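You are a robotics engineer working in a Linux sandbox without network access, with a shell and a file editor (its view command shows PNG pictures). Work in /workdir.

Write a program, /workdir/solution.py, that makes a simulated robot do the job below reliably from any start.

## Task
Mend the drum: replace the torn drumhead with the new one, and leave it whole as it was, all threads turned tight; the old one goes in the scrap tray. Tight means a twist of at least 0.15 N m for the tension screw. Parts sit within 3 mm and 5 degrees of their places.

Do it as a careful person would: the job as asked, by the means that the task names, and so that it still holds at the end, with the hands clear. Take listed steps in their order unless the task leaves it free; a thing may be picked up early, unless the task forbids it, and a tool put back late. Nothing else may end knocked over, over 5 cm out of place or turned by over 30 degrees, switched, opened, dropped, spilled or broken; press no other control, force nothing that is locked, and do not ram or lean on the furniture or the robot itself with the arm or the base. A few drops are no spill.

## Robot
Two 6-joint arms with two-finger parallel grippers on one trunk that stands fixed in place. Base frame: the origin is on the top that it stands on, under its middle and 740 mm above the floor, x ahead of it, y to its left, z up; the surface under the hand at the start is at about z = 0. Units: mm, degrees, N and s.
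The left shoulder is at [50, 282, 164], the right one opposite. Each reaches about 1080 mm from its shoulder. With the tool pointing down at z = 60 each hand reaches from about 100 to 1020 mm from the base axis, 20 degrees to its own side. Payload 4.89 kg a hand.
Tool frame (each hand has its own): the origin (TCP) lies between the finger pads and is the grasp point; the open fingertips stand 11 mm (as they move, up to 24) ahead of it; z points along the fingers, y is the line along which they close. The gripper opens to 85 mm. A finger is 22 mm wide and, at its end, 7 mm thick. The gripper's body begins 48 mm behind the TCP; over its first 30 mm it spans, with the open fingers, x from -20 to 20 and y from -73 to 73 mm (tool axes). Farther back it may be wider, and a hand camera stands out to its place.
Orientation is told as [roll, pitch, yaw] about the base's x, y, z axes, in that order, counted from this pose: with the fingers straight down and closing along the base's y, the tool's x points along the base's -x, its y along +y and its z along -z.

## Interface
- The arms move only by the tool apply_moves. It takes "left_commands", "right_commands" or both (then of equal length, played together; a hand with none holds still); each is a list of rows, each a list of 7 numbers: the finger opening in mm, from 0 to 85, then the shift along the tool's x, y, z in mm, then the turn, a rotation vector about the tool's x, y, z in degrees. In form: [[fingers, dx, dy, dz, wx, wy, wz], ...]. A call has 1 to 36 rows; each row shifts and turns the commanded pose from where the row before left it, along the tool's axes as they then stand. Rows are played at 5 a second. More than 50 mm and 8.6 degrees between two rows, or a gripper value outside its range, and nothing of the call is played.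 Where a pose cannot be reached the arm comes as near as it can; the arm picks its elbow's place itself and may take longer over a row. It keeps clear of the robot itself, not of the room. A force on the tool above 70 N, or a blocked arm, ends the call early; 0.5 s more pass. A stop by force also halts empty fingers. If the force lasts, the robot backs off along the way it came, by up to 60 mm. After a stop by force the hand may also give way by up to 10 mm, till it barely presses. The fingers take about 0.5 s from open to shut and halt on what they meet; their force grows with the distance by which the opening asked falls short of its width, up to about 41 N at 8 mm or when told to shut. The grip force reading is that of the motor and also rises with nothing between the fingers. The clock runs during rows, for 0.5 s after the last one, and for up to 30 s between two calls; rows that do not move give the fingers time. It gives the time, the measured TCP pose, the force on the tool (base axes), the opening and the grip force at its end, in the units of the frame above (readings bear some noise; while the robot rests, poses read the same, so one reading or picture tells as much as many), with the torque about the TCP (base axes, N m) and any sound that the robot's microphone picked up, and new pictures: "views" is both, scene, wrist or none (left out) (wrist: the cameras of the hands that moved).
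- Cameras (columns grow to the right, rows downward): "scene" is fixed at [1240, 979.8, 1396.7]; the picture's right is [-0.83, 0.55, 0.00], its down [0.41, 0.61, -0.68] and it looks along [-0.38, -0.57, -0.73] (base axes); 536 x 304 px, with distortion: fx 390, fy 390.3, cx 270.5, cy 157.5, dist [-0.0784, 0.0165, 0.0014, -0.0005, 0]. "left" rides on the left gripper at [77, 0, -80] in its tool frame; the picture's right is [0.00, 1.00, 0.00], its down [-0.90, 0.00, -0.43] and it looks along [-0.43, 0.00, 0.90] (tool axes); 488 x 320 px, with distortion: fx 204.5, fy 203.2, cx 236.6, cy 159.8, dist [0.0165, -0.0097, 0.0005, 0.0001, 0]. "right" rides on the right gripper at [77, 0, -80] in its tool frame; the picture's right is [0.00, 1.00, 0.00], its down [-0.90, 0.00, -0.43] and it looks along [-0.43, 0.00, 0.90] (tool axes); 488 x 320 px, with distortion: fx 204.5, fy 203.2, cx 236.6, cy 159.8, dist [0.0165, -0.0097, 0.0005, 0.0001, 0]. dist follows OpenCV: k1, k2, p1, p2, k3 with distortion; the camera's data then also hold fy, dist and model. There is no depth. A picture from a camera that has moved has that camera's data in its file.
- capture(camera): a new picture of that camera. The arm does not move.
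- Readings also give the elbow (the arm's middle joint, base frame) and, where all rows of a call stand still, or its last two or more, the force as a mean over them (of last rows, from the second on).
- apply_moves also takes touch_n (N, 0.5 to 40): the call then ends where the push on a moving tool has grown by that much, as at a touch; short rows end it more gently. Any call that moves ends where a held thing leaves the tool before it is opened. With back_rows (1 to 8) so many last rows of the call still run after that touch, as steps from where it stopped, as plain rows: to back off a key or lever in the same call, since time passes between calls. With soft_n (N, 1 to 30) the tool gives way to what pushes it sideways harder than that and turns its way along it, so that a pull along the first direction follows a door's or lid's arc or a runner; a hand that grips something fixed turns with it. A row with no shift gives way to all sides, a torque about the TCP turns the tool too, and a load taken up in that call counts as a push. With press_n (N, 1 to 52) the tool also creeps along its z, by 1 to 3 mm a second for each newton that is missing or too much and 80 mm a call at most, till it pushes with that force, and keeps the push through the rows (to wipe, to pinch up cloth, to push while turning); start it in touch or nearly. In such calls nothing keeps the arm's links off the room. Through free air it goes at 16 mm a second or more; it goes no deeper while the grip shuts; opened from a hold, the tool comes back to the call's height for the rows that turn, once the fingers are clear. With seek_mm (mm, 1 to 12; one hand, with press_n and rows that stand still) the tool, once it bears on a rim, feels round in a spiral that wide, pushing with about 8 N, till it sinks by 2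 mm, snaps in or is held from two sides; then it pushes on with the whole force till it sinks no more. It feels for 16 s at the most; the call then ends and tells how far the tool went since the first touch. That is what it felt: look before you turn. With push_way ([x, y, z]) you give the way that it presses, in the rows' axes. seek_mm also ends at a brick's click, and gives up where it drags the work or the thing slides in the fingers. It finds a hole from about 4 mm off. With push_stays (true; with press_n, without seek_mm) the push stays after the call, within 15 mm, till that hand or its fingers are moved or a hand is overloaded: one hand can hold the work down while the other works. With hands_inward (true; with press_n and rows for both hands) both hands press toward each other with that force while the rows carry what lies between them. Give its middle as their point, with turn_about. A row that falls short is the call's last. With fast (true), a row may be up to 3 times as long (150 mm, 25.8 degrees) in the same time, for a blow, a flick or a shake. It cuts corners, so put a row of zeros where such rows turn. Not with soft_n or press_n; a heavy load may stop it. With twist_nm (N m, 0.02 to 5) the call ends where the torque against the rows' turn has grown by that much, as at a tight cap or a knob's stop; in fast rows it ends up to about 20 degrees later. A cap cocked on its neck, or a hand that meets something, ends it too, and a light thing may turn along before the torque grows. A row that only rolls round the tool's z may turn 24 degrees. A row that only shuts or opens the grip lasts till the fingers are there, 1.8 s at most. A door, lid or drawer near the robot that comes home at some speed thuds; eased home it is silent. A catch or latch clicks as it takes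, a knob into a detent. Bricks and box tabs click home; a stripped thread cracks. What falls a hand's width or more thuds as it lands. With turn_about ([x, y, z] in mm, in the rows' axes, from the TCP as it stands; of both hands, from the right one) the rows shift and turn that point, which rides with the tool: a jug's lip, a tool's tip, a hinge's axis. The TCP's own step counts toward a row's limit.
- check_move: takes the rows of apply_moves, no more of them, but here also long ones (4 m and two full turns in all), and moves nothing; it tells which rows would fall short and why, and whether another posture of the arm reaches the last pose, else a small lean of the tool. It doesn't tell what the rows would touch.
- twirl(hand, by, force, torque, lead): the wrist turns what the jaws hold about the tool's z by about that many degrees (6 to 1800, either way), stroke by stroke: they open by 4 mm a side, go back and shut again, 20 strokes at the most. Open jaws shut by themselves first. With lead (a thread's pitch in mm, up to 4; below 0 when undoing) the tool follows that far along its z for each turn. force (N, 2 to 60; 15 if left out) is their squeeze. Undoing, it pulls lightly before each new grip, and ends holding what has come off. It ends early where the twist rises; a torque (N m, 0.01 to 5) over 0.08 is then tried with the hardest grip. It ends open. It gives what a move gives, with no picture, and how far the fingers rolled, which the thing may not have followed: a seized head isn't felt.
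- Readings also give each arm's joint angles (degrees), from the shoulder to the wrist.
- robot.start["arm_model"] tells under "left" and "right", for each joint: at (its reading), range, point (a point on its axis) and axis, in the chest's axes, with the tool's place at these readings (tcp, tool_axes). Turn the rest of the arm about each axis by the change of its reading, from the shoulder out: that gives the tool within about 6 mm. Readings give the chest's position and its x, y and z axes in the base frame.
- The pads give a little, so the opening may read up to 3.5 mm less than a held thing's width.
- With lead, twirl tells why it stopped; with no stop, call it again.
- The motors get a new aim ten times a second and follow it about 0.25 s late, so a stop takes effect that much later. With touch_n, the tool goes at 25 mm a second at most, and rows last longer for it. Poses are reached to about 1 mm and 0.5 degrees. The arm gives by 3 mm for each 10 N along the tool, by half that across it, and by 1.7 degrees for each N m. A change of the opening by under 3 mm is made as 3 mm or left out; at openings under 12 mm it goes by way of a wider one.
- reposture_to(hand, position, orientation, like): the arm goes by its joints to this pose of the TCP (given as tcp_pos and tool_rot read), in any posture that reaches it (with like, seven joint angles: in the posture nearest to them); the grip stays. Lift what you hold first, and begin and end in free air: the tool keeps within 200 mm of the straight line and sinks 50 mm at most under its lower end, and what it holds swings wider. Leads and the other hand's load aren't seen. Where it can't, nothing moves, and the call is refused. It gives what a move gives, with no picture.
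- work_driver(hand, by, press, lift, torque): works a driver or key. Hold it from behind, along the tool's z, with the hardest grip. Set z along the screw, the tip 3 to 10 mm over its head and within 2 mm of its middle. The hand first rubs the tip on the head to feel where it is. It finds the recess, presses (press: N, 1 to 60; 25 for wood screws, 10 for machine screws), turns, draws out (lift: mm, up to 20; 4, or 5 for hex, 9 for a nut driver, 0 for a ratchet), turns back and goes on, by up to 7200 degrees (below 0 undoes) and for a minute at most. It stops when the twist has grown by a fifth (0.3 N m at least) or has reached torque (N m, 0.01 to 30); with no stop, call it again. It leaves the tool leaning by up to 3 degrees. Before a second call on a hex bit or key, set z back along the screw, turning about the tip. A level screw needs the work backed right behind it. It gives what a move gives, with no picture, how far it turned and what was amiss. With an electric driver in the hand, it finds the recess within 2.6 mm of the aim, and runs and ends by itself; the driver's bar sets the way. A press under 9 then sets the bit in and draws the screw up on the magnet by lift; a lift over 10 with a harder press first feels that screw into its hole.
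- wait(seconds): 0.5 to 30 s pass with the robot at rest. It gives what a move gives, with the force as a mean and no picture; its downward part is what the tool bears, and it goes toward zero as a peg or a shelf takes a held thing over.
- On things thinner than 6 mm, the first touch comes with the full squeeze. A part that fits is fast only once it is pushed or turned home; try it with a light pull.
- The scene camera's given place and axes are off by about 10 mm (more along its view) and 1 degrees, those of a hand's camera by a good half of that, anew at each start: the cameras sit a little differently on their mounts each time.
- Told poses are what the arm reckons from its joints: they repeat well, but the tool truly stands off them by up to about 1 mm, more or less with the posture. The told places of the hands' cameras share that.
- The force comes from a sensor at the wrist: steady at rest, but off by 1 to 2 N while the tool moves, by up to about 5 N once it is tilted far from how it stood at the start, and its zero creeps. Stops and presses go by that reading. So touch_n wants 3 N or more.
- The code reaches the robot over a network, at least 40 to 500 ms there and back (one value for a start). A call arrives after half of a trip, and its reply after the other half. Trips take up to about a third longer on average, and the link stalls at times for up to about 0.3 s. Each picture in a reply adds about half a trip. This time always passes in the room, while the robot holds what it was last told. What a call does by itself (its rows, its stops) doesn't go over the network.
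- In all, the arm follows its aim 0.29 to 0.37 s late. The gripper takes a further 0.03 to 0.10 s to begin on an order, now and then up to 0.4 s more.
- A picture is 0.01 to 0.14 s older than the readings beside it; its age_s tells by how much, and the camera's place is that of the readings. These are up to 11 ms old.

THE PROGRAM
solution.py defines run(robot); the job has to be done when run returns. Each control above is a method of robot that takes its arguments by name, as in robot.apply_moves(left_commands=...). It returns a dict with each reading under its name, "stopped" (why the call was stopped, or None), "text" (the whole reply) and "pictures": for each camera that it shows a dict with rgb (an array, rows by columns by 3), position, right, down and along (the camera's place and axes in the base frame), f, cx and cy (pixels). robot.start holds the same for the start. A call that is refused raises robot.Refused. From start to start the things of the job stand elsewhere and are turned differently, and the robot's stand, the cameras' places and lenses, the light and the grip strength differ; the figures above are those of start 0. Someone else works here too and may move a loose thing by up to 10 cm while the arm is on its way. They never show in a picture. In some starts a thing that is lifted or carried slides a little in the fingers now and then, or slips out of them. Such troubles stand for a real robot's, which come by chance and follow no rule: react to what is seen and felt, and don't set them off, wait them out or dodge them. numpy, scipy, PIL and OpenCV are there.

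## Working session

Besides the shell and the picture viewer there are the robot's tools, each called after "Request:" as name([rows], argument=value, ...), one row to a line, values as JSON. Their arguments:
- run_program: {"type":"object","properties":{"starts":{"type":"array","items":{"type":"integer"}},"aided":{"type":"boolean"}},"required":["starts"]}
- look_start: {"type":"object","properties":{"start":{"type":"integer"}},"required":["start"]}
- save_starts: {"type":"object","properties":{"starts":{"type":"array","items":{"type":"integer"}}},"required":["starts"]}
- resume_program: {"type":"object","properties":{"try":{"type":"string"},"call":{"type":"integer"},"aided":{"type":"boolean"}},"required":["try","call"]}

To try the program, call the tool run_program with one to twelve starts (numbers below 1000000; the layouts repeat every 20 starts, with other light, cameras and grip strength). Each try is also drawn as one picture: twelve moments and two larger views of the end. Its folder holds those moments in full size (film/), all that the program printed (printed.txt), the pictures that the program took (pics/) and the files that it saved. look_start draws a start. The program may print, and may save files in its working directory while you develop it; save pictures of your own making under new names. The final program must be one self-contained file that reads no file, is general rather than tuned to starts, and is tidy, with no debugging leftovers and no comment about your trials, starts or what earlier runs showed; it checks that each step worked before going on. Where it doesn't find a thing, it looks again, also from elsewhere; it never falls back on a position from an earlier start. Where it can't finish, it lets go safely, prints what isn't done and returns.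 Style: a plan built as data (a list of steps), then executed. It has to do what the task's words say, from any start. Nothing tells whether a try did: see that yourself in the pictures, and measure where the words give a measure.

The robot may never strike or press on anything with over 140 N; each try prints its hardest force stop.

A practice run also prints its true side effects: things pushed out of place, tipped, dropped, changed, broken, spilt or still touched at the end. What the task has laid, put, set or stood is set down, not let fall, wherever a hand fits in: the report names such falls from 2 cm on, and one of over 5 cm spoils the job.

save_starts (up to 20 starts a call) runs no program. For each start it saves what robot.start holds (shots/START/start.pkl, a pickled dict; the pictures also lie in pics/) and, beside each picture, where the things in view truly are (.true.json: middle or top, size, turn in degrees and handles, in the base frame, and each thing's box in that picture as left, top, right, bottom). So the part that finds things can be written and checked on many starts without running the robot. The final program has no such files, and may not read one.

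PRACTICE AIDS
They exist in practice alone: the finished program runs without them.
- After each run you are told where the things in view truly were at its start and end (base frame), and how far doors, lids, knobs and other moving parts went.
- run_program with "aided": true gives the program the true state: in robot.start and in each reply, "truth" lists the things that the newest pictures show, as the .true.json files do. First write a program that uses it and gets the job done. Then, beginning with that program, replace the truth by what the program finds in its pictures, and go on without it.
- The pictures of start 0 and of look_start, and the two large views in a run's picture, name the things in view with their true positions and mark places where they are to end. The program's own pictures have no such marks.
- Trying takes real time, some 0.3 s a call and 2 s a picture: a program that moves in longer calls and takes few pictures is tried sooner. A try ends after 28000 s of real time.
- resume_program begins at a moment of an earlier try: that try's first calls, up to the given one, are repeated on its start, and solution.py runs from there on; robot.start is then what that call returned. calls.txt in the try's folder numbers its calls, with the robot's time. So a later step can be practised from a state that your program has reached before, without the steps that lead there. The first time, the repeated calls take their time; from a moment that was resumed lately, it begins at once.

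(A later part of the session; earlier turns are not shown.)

View /tmp/a.png

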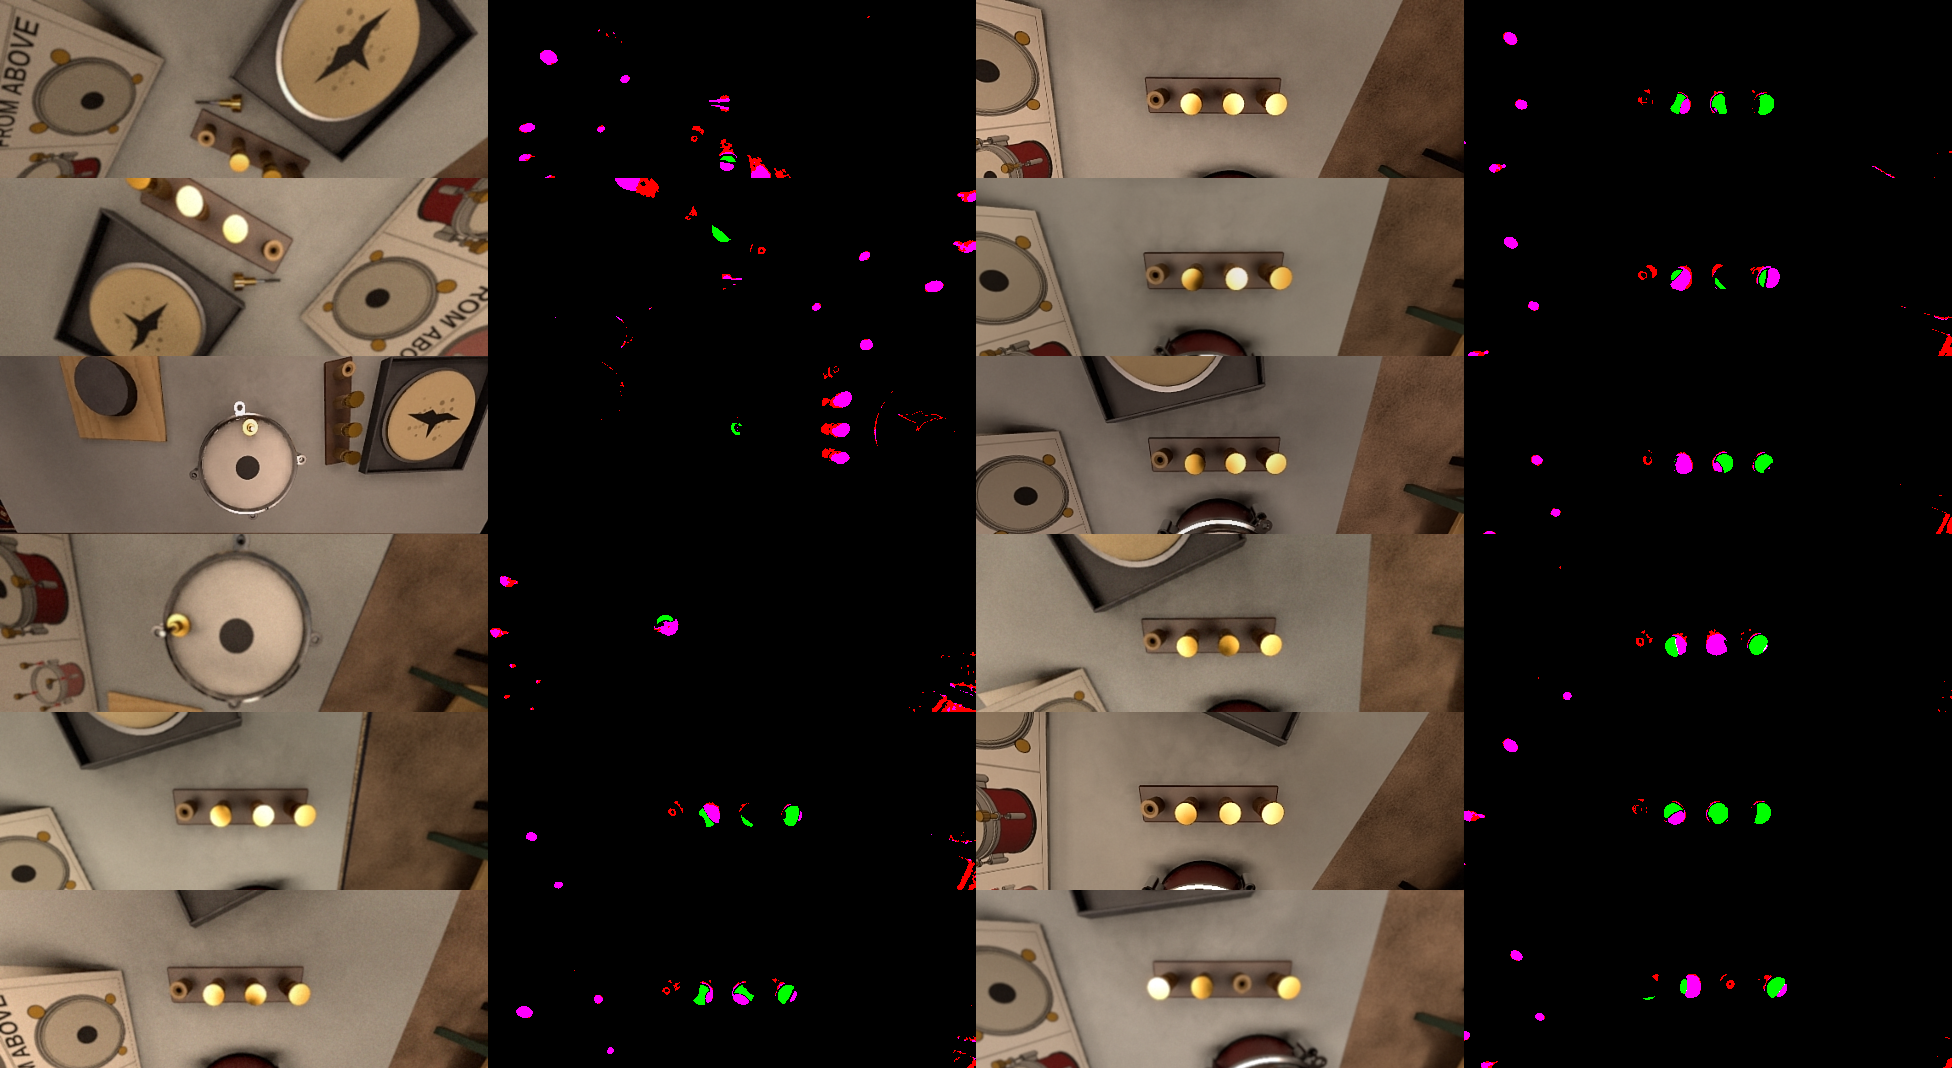

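```bash
cd /workdir && ls && wc -l src/*.py && cat mk.sh && cat src/a_core.py
```

```text
dev
ed.py
final.py
lg.py
mk.sh
pics
res.py
runs
shots
solution.py
src
start0
tools_view.py
v
  227 src/a_core.py
  136 src/b_plan.py
  233 src/c_vision.py
  110 src/d_shapes.py
   73 src/dev.py
  144 src/e_bench.py
  832 src/f_job.py
 1755 total
#!/bin/sh
cd /workdir; cat src/[a-z]_*.py > final.py; cat final.py "$@" > solution.py; python -c "import solution"
"""Mend the drum: swap the torn head for the new one and turn the tension screws tight.

Units are mm, degrees, N and N m, in the robot's base frame. A tool pose is the six numbers
(x, y, z, tilt about x, tilt about y, yaw); a thing's place is (x, y, yaw).
"""
import collections
import itertools

import cv2
import numpy as np
from scipy import ndimage, optimize
from scipy.spatial.transform import Rotation

UP = np.array([0.0, 0.0, 1.0])
TOOL_DOWN = np.diag([-1.0, 1.0, -1.0])


class Trouble(Exception):
    """A step did not work out."""


# ---------------------------------------------------------------- geometry

def heading(angle):
    a = np.radians(angle)
    return np.stack([np.cos(a), np.sin(a), np.zeros_like(a)], axis=-1)


def bearing(v):
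    return np.degrees(np.arctan2(v[1], v[0]))


def wrap(angle, period=360.0):
    return (angle + period / 2) % period - period / 2


def at(place, z):
    return np.array([place[0], place[1], z], float)


def apart(a, b):
    return float(np.hypot(a[0] - b[0], a[1] - b[1]))


def turned(vector):
    return cv2.Rodrigues(np.radians(np.asarray(vector, float)))[0]


def spot(place, local):
    """Where a point of a thing lies on the table."""
    return at(place, 0) + turned([0, 0, place[2]]) @ local


def pose(point, yaw, tilt=(0.0, 0.0)):
    return np.array([*point, tilt[0], tilt[1], yaw], float)


def axes(p):
    return turned([p[3], p[4], 0]) @ turned([0, 0, p[5]]) @ TOOL_DOWN


def pose_from(point, rot, near_yaw):
    swing = np.cross(-UP, rot[:, 2])
    sine = np.linalg.norm(swing)
    swing *= np.degrees(np.arctan2(sine, -rot[2, 2])) / max(sine, 1e-9)
    yaw = bearing((turned(-swing) @ rot @ TOOL_DOWN)[:, 0])
    return pose(point, near_yaw + wrap(yaw - near_yaw), swing)


def point_of(p, local):
    """Where a point given in the tool's axes is in the room."""
    return p[:3] + axes(p) @ local


def holding_pose(local, point, yaw, slant=0.0):
    """The pose, slanted about the fingers' closing line, that brings a point in the tool's axes to a point."""
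    rot = axes(pose(point, yaw)) @ turned([0, slant, 0])
    return pose_from(point - rot @ local, rot, yaw)


def raised(p, z):
    return np.array([p[0], p[1], z, *p[3:]], float)


ROUND_ABOUT = [np.zeros(3)] + [r * heading(360 * i / n) for r, n in ((2.2, 6), (4.5, 10)) for i in range(n)]


def between(a, b, step, turn=8.2):
    """Poses that lead from a to b in steps no longer than asked."""
    n = int(np.ceil(max(np.linalg.norm(b[:3] - a[:3]) / step, np.linalg.norm(b[3:] - a[3:]) / turn, 1)))
    return [a + (b - a) * (i + 1) / n for i in range(n)]


# ---------------------------------------------------------------- the robot

class Arm:
    """One arm: its readings and the pose it was last told to take."""

    def __init__(self, rig, name, side):
        self.rig, self.name, self.side = rig, name, side
        self.base = np.array([60.0, -420.0 * side, 164.0])
        self.home = pose([340, 20 - 308 * side, 400], 0)
        self.aim = self.pose
        self.grip = min(85.0, self.opening)
        self.load = None
        self.least_opening = 0.0

    def read(self, key):
        return self.rig.reply[f"{self.name}_{key}"]

    @property
    def pose(self):
        joints = self.read("joint angles")
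        rot = Rotation.from_euler("xyz", self.read("tool_rot"), degrees=True).as_matrix() @ TOOL_DOWN
        return pose_from(self.read("tcp_pos"), rot, self.side * (joints[0] - joints[6]))

    @property
    def opening(self):
        return self.read("opening")

    @property
    def force(self):
        return np.array(self.rig.reply.get(f"{self.name}_mean force", self.read("contact_force")), float)

    @property
    def twist(self):
        return self.read("torque")[2]

    def mid_yaw(self, point):
        """The yaw at which the last joint stands in the middle of its range."""
        reach = max(apart(point, self.base), 135.0)
        return bearing(np.asarray(point)[:3] - self.base) - self.side * np.degrees(np.arcsin(134 / reach))

    def fit(self, p, period=360.0):
        """The same pose, with the yaw that suits the last joint best."""
        mid = self.mid_yaw(p[:3] - 242 * axes(p)[:, 2])
        return np.array([*p[:5], mid + wrap(p[5] - mid, period)])

    def rows(self, poses, grip):
        rows, last = [], self.aim
        for p in poses:
            frame = axes(last)
            turn = Rotation.from_matrix(frame.T @ axes(p)).as_rotvec(degrees=True)
            rows.append([float(v) for v in (grip, *(frame.T @ (p[:3] - last[:3])), *np.round(turn, 6))])
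            last = p
        return rows

    def go(self, *targets, grip=None, step=45.0, **options):
        poses = []
        for target in targets:
            poses += between(poses[-1] if poses else self.aim, np.asarray(target, float), step)
        return self.rig.play({self: poses}, {self: grip}, **options)

    def shift(self, vector, **options):
        return self.go(self.aim + [*vector, 0, 0, 0], **options)

    def roll(self, yaw, **options):
        target = np.array([*self.aim[:5], yaw])
        return self.rig.play({self: between(self.aim, target, 45.0, 23.5)}, **options)

    def fingers(self, grip, rows=2):
        return self.rig.play({self: [self.aim] * rows}, {self: grip})

    def grasp(self, what, narrowest, widest):
        """Shut the fingers on a thing of known width. From then on every move checks that it is still there."""
        self.fingers(0)
        if not narrowest < self.opening < widest:
            raise Trouble(f"the {what} is not between the fingers")
        self.least_opening = narrowest

    @property
    def holds(self):
        return self.least_opening > 0

    def rest(self):
        """Stand still for a moment and give the mean force."""
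        self.rig.play({self: [self.aim] * 3})
        return self.force

    def trust_readings(self, share=0.5):
        self.aim = self.aim + share * (self.pose - self.aim)

    def settle(self, target, within=0.6):
        """Take out what is left between the measured pose and a target."""
        for _ in range(3):
            miss = target - self.pose
            if np.abs(miss[:3]).max() < within and np.abs(miss[3:]).max() < 0.6 * within:
                break
            self.go(self.aim + 0.8 * miss)
        self.aim = np.array(target, float)


class Rig:
    """Both arms, and the calls that move them."""

    def __init__(self, robot):
        self.robot, self.reply = robot, robot.start
        self.left, self.right = Arm(self, "left", -1), Arm(self, "right", 1)
        self.arms = (self.left, self.right)

    def other(self, arm):
        return self.left if arm is self.right else self.right

    def together(self, targets, step=45.0, **options):
        count = max(len(between(arm.aim, p, step)) for arm, p in targets.items())
        return self.play({arm: np.linspace(arm.aim, p, count + 1)[1:] for arm, p in targets.items()}, **options)

    def play(self, paths, grips=None, **options):
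        """Take each arm through its poses, one a row. False if the move was cut short."""
        length = max(len(poses) for poses in paths.values())
        paths = {arm: list(poses) + [poses[-1]] * (length - len(poses)) for arm, poses in paths.items()}
        for arm, grip in (grips or {}).items():
            if grip is not None:
                arm.grip, arm.least_opening, arm.load = grip, 0.0, None
        for start in range(0, length, 36):
            part = {arm: poses[start:start + 36] for arm, poses in paths.items()}
            rows = {f"{arm.name}_commands": arm.rows(poses, arm.grip) for arm, poses in part.items()}
            self.reply = self.robot.apply_moves(**rows, **options)
            cut = self.reply["stopped"] or any(word in self.reply["text"] for word in ("out of reach", "measured one"))
            for arm, poses in part.items():
                arm.aim = arm.pose if cut else poses[-1]
                if arm.holds and arm.opening < arm.least_opening:
                    arm.least_opening, arm.load = 0.0, None
                    raise Trouble(f"what the {arm.name} hand held has left its fingers")
            if cut:
                return False
        return True
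```

```bash
cd /workdir && cat src/b_plan.py && cat src/c_vision.py
```

```text
# ---------------------------------------------------------------- keeping the arms clear

LEAFLET_PLATES = (((96, 0, 0), (-54, 0, 265), 210), ((-88, 0, 0), (-25, 0, 212), 128), ((96, 0, 0), (-96, 0, 0), 210))
HEAD_RADIUS = 85.0
PAD_HALF = 11.0
FINGERTIP = 23.3
CLASP_OPENING = 22.0
CARRY_HEIGHT, APPROACH_HEIGHT = 135.0, 178.0
UPPER_ARM, HAND = slice(0, 27), slice(-15, None)


def limbs(arm, p):
    """The arm at a pose as a row of balls (x, y, z, radius), or None where it does not reach."""
    rot = axes(p)
    tcp, along = p[:3], rot[:, 2]
    wrist = tcp - 242 * along
    if apart(wrist, arm.base) < 200 or abs(p[5] - arm.mid_yaw(wrist)) > 168:
        return None
    ahead = heading(arm.mid_yaw(wrist))
    inward = arm.side * np.cross(UP, ahead)
    link = arm.side * np.cross(along, inward)
    link /= np.linalg.norm(link)
    span = wrist - 100 * link - 134 * inward - arm.base
    reach = np.linalg.norm(span)
    if not 150 < reach < 805:
        return None
    rise = np.arctan2(span[2], span @ ahead) + np.arccos((425**2 + reach**2 - 392**2) / (850 * reach))
    upper = np.cos(rise) * ahead + np.sin(rise) * UP
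    base, elbow, hand = arm.base, arm.base + 425 * upper, arm.base + span
    parts = [
        (base + 98 * inward, base + 158 * inward, 62, 3),
        (base + 203 * inward + 50 * ahead, base + 203 * inward + 22 * ahead + 48 * UP, 22, 3),
        (base + 138 * inward, base + 138 * inward + 400 * upper, 53, 21),
        (elbow + 27 * inward, elbow + 147 * inward, 55, 4),
        (elbow + 7 * inward, hand + 7 * inward, 40, 14),
        (hand - 13 * inward, hand + 127 * inward, 42, 6),
        (wrist - 110 * link, wrist + 10 * link, 42, 6),
        (wrist - 20 * along, tcp - 90 * along, 45, 8),
        (tcp + rot @ [45, 0, -85], tcp + rot @ [77, 0, -85], 25, 3),
        (tcp + rot @ [0, -35, -55], tcp + rot @ [0, 35, -55], 22, 4),
    ]
    body = np.vstack([np.linspace([*a, radius], [*b, radius], count) for a, b, radius, count in parts])
    return body if room_between(body[UPPER_ARM], body[HAND]) > 10 else None


def off_leaflet(points, leaflet):
    """How far points are from the leaflet's board, its prop and its base."""
    local = (points - at(leaflet, 0)) @ turned([0, 0, leaflet[2]])
    gaps = []
    for foot, top, half_width in LEAFLET_PLATES:
        d, slope = local - foot, np.subtract(top, foot)
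        nearest = np.clip(d @ slope / (slope @ slope), 0, 1)[:, None] * slope
        nearest[:, 1] = np.clip(d[:, 1], -half_width, half_width)
        gaps.append(np.linalg.norm(d - nearest, axis=1))
    return np.min(gaps, axis=0)


def room_by_leaflet(body, places):
    return float((off_leaflet(body[:, :3], places["leaflet"]) - body[:, 3]).min())


def room_around(body, places):
    """The least gap between an arm and the leaflet or the drum."""
    if body is None:
        return -100.0
    sideways = np.linalg.norm(body[:, :2] - places["drum"][:2], axis=1) - 104
    off_drum = np.hypot(np.maximum(sideways, 0), np.maximum(body[:, 2] - 100, 0)) - body[:, 3]
    return min(room_by_leaflet(body, places), float(off_drum.min()))


def room_between(a, b):
    if a is None or b is None:
        return -100.0
    return float((np.linalg.norm(a[:, None, :3] - b[:, :3], axis=2) - a[:, 3:] - b[:, 3]).min())


def room_for_hand(p, opening, edges):
    """The least gap between a hand and the things that stand on the table, given by points of their top edges."""
    local = (np.concatenate([edges * [1, 1, share] for share in np.linspace(0.2, 1, 9)]) - p[:3]) @ axes(p)
    behind = FINGERTIP - local[:, 2]
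    half_x = np.interp(behind, (35, 60, 85), (PAD_HALF, 20, 40))
    half_y = np.interp(behind, (15, 35, 43, 90), (opening / 2 + 7, opening / 2 + 15, opening / 2 + 32, 70))
    fingers = np.max([np.abs(local[:, 0]) - half_x, np.abs(local[:, 1]) - half_y, -behind], axis=0)
    camera = np.linalg.norm(local - [70, 0, -85], axis=1) - 32
    return float(np.minimum(fingers, camera).min(initial=100.0))


def clasp_pose(arm, middle, rim_z, line, slant, gap=0.0):
    """The pose in which the side of a hand's fingers meets a drumhead's rim.

    The left hand stands in the direction `line` from the head's middle and the right one opposite.
    A slant is (roll about that line, lean away from the head, the tool's yaw from that line).
    """
    roll, lean, twist = slant
    out = -arm.side * heading(line)
    rot = turned(roll * heading(line)) @ turned(lean * np.cross(UP, out)) @ axes(pose([0, 0, 0], line + twist))
    height = rim_z + (1.0 if lean > 0 else 8.0 if lean < 0 else 4.5)
    overlap = (4.0 if lean > 0 else 6.5 if lean < 0 else 3.0) + 18 * abs(np.sin(np.radians(roll)))
    touch = at(middle, height) + (np.sqrt(HEAD_RADIUS**2 - PAD_HALF**2) + gap) * out
    point = touch - rot @ [-np.sign(out @ rot[:, 0]) * PAD_HALF, 0, FINGERTIP - overlap]
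    return pose_from(point, rot, line + twist)


def plan_clasp(arms, places, source, target, slants, squarely=None):
    """Choose how two hands carry a drumhead between two points (x, y, height of its rim).

    Gives the line through the hands at the source and at the target, and each hand's slant. With
    `squarely`, the line at the target lies at that angle or at a right angle to it.
    """
    lines = np.arange(0.0, 241.0, 7.5) + (squarely or 0) % 7.5
    shares = np.linspace(0, 1, 4)
    stations = [(at(source, APPROACH_HEIGHT), 8.0), (source, 8.0),
                *((at(source + share * (target - source), CARRY_HEIGHT), 0.0) for share in shares),
                (target, 5.0), (at(target, APPROACH_HEIGHT), 8.0)]
    room = np.full((len(stations), len(lines), len(slants), len(slants)), -100.0)
    for (i, (point, gap)), (j, angle) in itertools.product(enumerate(stations), enumerate(lines)):
        bodies = [[limbs(arm, clasp_pose(arm, point, point[2], angle, slant, gap)) for slant in slants] for arm in arms]
        left, right = ([room_around(body, places) for body in row] for row in bodies)
        for a, b in np.argwhere(np.minimum.outer(left, right) > -5):
            room[i, j, a, b] = min(left[a], right[b], room_between(bodies[0][a], bodies[1][b]) - 5, 20.0)
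    effort = np.abs(np.array(slants)[:, :2]) @ [0.12, 0.1]
    effort = np.add.outer(effort, effort)
    options = []
    for first, last in itertools.product(range(len(lines)), repeat=2):
        if squarely is None or abs(wrap(lines[last] - squarely, 90)) < 1:
            along = np.round(first + np.r_[0, 0, shares, 1, 1] * (last - first)).astype(int)
            least = room[range(len(stations)), along].min(axis=0)
            a, b = np.unravel_index(np.argmax(least - effort), least.shape)
            merit = least[a, b] - effort[a, b] - 0.1 * abs(last - first) - 3 * (lines[first] > 150)
            options.append((merit, least[a, b], lines[first], lines[last], slants[a], slants[b]))
    _, least, first, last, *chosen = max(options)
    if least < -3:
        raise Trouble("the hands have no room to carry the drumhead")
    return first, last, dict(zip(arms, chosen))


# ---------------------------------------------------------------- seeing

FINGER_ROW = 178


class Shape:
    """The edges of a thing as points with their directions, and the upright round walls that hide some."""

    def __init__(self, points=(), tangents=(), walls=(), period=0.0):
        self.points = np.reshape(points, (-1, 3)).astype(float)
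        self.tangents = np.reshape(tangents, (-1, 3)).astype(float)
        self.walls = np.reshape(walls, (-1, 5)).astype(float)
        self.period = period

    def __add__(self, other):
        return Shape(np.vstack([self.points, other.points]), np.vstack([self.tangents, other.tangents]),
                     np.vstack([self.walls, other.walls]), max(self.period, other.period))

    def put(self, place, lift=0.0, tilt=(0.0, 0.0)):
        rot, shift = turned([*tilt, 0]) @ turned([0, 0, place[2]]), at(place, lift)
        walls = self.walls.copy()
        walls[:, :2] = walls[:, :2] @ rot[:2, :2].T + shift[:2]
        walls[:, 3:] += lift
        return Shape(self.points @ rot.T + shift, self.tangents @ rot.T, walls, self.period)

    def repeating(self, period):
        return Shape(self.points, self.tangents, self.walls, period)


def ring(radius, z, middle=(0.0, 0.0), count=None):
    angles = np.linspace(0, 360, count or int(np.clip(1.3 * radius, 16, 64)), endpoint=False)
    return Shape(at(middle, z) + radius * heading(angles), heading(angles + 90))


def wall(radius, low, high, middle=(0.0, 0.0)):
    return Shape(walls=[middle[0], middle[1], radius, low, high])


def line(a, b, step=8.0):
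    a, b = np.array(a, float), np.array(b, float)
    length = np.linalg.norm(b - a)
    share = np.linspace(2.5 / length, 1 - 2.5 / length, int(length / step) + 2)[:, None]
    return Shape(a + share * (b - a), np.tile((b - a) / length, (len(share), 1)))


def oblong(half_x, half_y, z):
    corners = [(half_x * i, half_y * j, z) for i, j in ((1, 1), (-1, 1), (-1, -1), (1, -1))]
    return sum((line(corners[k - 1], corners[k]) for k in range(4)), Shape())


class View:
    """One picture of a hand's camera. `mount` corrects the camera's told place and axes."""

    def __init__(self, picture, mount):
        self.picture, self.mount = picture, mount
        self.rgb = cv2.GaussianBlur(picture["rgb"].astype(np.float32), (0, 0), 0.7)
        self.slopes = [cv2.Sobel(self.rgb, cv2.CV_32F, *d, scale=1 / 8) for d in ((1, 0), (0, 1))]
        self.faint = 1.5 + 0.03 * float(np.median(self.rgb[:FINGER_ROW]))

    def camera(self, mount=None):
        mount = self.mount if mount is None else mount
        told = np.array([self.picture[k] for k in ("right", "down", "along")], float)
        return np.array(self.picture["position"], float) + mount[:3] @ told, turned(mount[3:]) @ told

    def project(self, points, mount=None):
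        """Pixels of points in the base frame; far outside the picture for what the lens does not take in."""
        position, rot = self.camera(mount)
        local = (points - position) @ rot.T
        x, y = np.moveaxis(local[..., :2] / np.maximum(local[..., 2:], 1e-3), -1, 0)
        r2 = np.minimum(x * x + y * y, 2.5)
        k1, k2, p1, p2, k3 = self.picture.get("dist", np.zeros(5))
        radial = 1 + r2 * (k1 + r2 * (k2 + r2 * k3))
        u = x * radial + 2 * p1 * x * y + p2 * (r2 + 2 * x * x)
        v = y * radial + 2 * p2 * x * y + p1 * (r2 + 2 * y * y)
        pixels = np.stack([self.picture["f"] * u + self.picture["cx"],
                           self.picture.get("fy", self.picture["f"]) * v + self.picture["cy"]], axis=-1)
        return np.where(r2[..., None] < 2.5, pixels, -1e3)

    def covers(self, pixels, margin=3):
        u, v = pixels[..., 0], pixels[..., 1]
        return (u > margin) & (u < self.rgb.shape[1] - 1 - margin) & (v > margin) & (v < FINGER_ROW)

    def unhidden(self, shape):
        """Which points of a shape are not behind one of its walls."""
        ray = self.camera()[0] - shape.points
        free = np.ones(len(ray), bool)
        a = np.maximum((ray[:, :2] ** 2).sum(1), 1e-9)
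        for x, y, radius, low, high in shape.walls:
            d = shape.points[:, :2] - [x, y]
            b = (d * ray[:, :2]).sum(1)
            square = b * b - a * ((d * d).sum(1) - radius**2)
            for sign in (-1, 1):
                z = shape.points[:, 2] + ray[:, 2] * (-b + sign * np.sqrt(np.maximum(square, 0))) / a
                free &= ~((square > 0) & (z > shape.points[:, 2] + 0.5) & (z > low) & (z < high))
        return free

    def sees(self, shape):
        return self.unhidden(shape) & self.covers(self.project(shape.points))

    def edges(self, shape, chosen):
        """How strongly the picture changes across and along the shape's edges, in units of a faint edge."""
        pixels = self.project(shape.points[chosen])
        along = self.project(shape.points[chosen] + shape.tangents[chosen]) - pixels
        along /= np.maximum(np.linalg.norm(along, axis=1, keepdims=True), 1e-6)
        gx, gy = (cv2.remap(s, pixels[None].astype(np.float32), None, cv2.INTER_CUBIC)[0] for s in self.slopes)
        across = ((gx * along[:, 1:] - gy * along[:, :1]) ** 2).mean(1)
        lengthwise = ((gx * along[:, :1] + gy * along[:, 1:]) ** 2).mean(1)
        return across / self.faint**2, lengthwise / self.faint**2

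    def colours(self, points):
        pixels = self.project(points)
        pixels = pixels[self.covers(pixels)]
        return self.rgb[np.round(pixels[:, 1]).astype(int), np.round(pixels[:, 0]).astype(int)]

    def from_above(self, xs, ys, z):
        """The picture as if it showed the plane at height z, and which part of that plane it covers."""
        pixels = self.project(np.stack(np.broadcast_arrays(xs[:, None], ys[None], float(z)), axis=-1))
        flat = cv2.remap(self.rgb, pixels.astype(np.float32), None, cv2.INTER_LINEAR, borderMode=cv2.BORDER_REPLICATE)
        return flat, self.covers(pixels)


def guesses(view, shape, near, reach, count=4):
    """The places within reach of a given one at which a shape's edges fit a picture best."""
    cell = 2.5 if reach < 200 else 3.5
    span = np.linalg.norm(shape.points[:, :2], axis=1).max()
    pad = int(span / cell) + 2
    xs, ys = (np.arange(a - reach - pad * cell, a + reach + pad * cell, cell) for a in near[:2])
    fields = {}
    for z in set(shape.points[:, 2]):
        flat, covered = view.from_above(xs, ys, z)
        gx, gy = (cv2.Sobel(flat, cv2.CV_32F, *d, scale=1 / 8) for d in ((0, 1), (1, 0)))
        xx, yy, xy = (gx * gx).mean(2), (gy * gy).mean(2), (gx * gy).mean(2)
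        weight = covered / (xx + yy + view.faint**2)
        fields[z] = ((yy - xx) * weight).astype(np.float32), (-2 * xy * weight).astype(np.float32), covered
    size = len(xs) - 2 * pad, len(ys) - 2 * pad
    best, best_yaw = np.zeros(size), np.zeros(size)
    for yaw in near[2] - shape.period / 2 + np.arange(0, max(shape.period, 1), np.degrees(1.6 * cell / span)):
        spun = shape.put([0, 0, yaw])
        doubled = 2 * np.arctan2(spun.tangents[:, 1], spun.tangents[:, 0])
        total, seen = np.zeros(size, np.float32), np.zeros(size, np.float32)
        for (i, j), z, angle in zip(np.round(spun.points[:, :2] / cell).astype(int) + pad, shape.points[:, 2], doubled):
            cosine, sine, covered = (f[i:i + size[0], j:j + size[1]] for f in fields[z])
            total += float(np.cos(angle)) * cosine + float(np.sin(angle)) * sine
            seen += covered
        score = total / np.maximum(seen, 0.7 * len(doubled))
        best_yaw[score > best] = yaw
        best = np.maximum(best, score)
    peaks = np.argwhere((best == ndimage.maximum_filter(best, 9)) & (best > 0.1))
    peaks = sorted(peaks, key=lambda ij: -best[tuple(ij)])[:count]
    return [np.array([xs[i + pad], ys[j + pad], best_yaw[i, j]]) for i, j in peaks]


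def match(views, shape, place, lift=0.0, tilt=(0.0, 0.0)):
    """How well a shape at a place agrees with pictures (0 to 1), and the share of it that they cover."""
    placed = shape.put(place, lift, tilt)
    scores, covered = [], np.zeros(len(shape.points), bool)
    for view in views:
        chosen = view.sees(placed)
        covered |= view.covers(view.project(placed.points))
        if chosen.any():
            across, lengthwise = view.edges(placed, chosen)
            scores.append((across - lengthwise) / (across + lengthwise + 1))
    return (float(np.concatenate(scores).mean()) if scores else 0.0), float(covered.mean())


def refine(views, shape, place, lift=0.0, tilt=(0.0, 0.0), free_lift=False, free_tilt=False):
    """Slide a shape onto the edges in the pictures. Gives its place, its lift and its tilt."""
    state = np.array([*place, lift, *tilt], float)
    free = [0, 1] + [2] * (shape.period > 0) + [3] * free_lift + [4, 5] * free_tilt
    swing = np.degrees(1 / np.linalg.norm(shape.points[:, :2], axis=1).max())
    unit = np.array([1.0, 1.0, swing, 2.0, 2 * swing, 2 * swing])[free]
    for reach in (4.0, 4.0) * free_tilt + (2.0, 0.6):
        chosen = [(view, view.sees(shape.put(state, state[3], state[4:]))) for view in views]
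        chosen = [(view, mask) for view, mask in chosen if mask.any()]

        def misfit(change):
            trial = state.copy()
            trial[free] += change * unit
            placed = shape.put(trial, trial[3], trial[4:])
            return -sum(np.log1p(view.edges(placed, mask)[0]).sum() for view, mask in chosen)

        corners = reach * np.vstack([np.zeros(len(free)), np.eye(len(free))])
        options = dict(initial_simplex=corners, xatol=0.03, fatol=1.0, maxfev=100 * max(len(free), 3))
        state[free] += optimize.minimize(misfit, corners[0], method="Nelder-Mead", options=options).x * unit
    return state[:3], state[3], state[4:]


def merit(fit):
    return fit[0] * min(fit[1] / 0.6, 1.0)


def search(view, shape, near, reach, lift=0.0):
    """The best fit of a shape in a picture within reach of a place: (agreement, share covered, place)."""
    found = [(0.0, 0.0, near)]
    for guess in guesses(view, shape.put([0, 0, 0], lift), near, reach):
        place = refine([view], shape, guess, lift)[0]
        found.append((*match([view], shape, place, lift), place))
    return max(found, key=merit)


def pinpoint(view, shape, near, lift=0.0):
    """The best fit of a small shape within a few mm of a point: (agreement, place)."""
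    places = [refine([view], shape, at(near, 0) + offset, lift)[0] for offset in ROUND_ABOUT]
    return max(((np.prod(match([view], shape, place, lift)), place) for place in places), key=lambda fit: fit[0])


def calibrate(views, marks, starts):
    """Find how a camera sits on its mount. Gives the typical miss in pixels.

    A mark is (shape, height); starts[v, m] is about where picture v shows mark m.
    """
    mount, heights = views[0].mount, np.array([z for _, z in marks], float)
    for loss in ("soft_l1", "soft_l1", "cauchy"):
        seen = []
        for (v, m), start in starts.items():
            shape, z = marks[m]
            if match([views[v]], shape, start, z)[1] == 1:
                place = refine([views[v]], shape, start, z)[0]
                if match([views[v]], shape, place, z)[0] > 0.5:
                    seen.append((v, m, place, views[v].project(at(place, z))))
        spots = np.array([np.median([s[2][:2] for s in seen if s[1] == m] or [(0, 0)], axis=0) for m in range(len(marks))])

        def errors(x):
            points = np.c_[x[6:].reshape(-1, 2), heights]
            pixels = [view.project(points, x[:6]) for view in views]
            return np.concatenate([pixels[v][m] - pixel for v, m, _, pixel in seen] + [x[:3] / 30, x[3:6] / 3])

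        solution = optimize.least_squares(errors, np.r_[mount, spots.ravel()], loss=loss, f_scale=0.3, max_nfev=40)
        mount[:], spots = solution.x[:6], solution.x[6:].reshape(-1, 2)
        starts = {(v, m): at(spots[m], 0) for v in range(len(views)) for m in {s[1] for s in seen}}
    return float(np.median(np.abs(solution.fun))) if len(seen) >= 14 else np.inf
```

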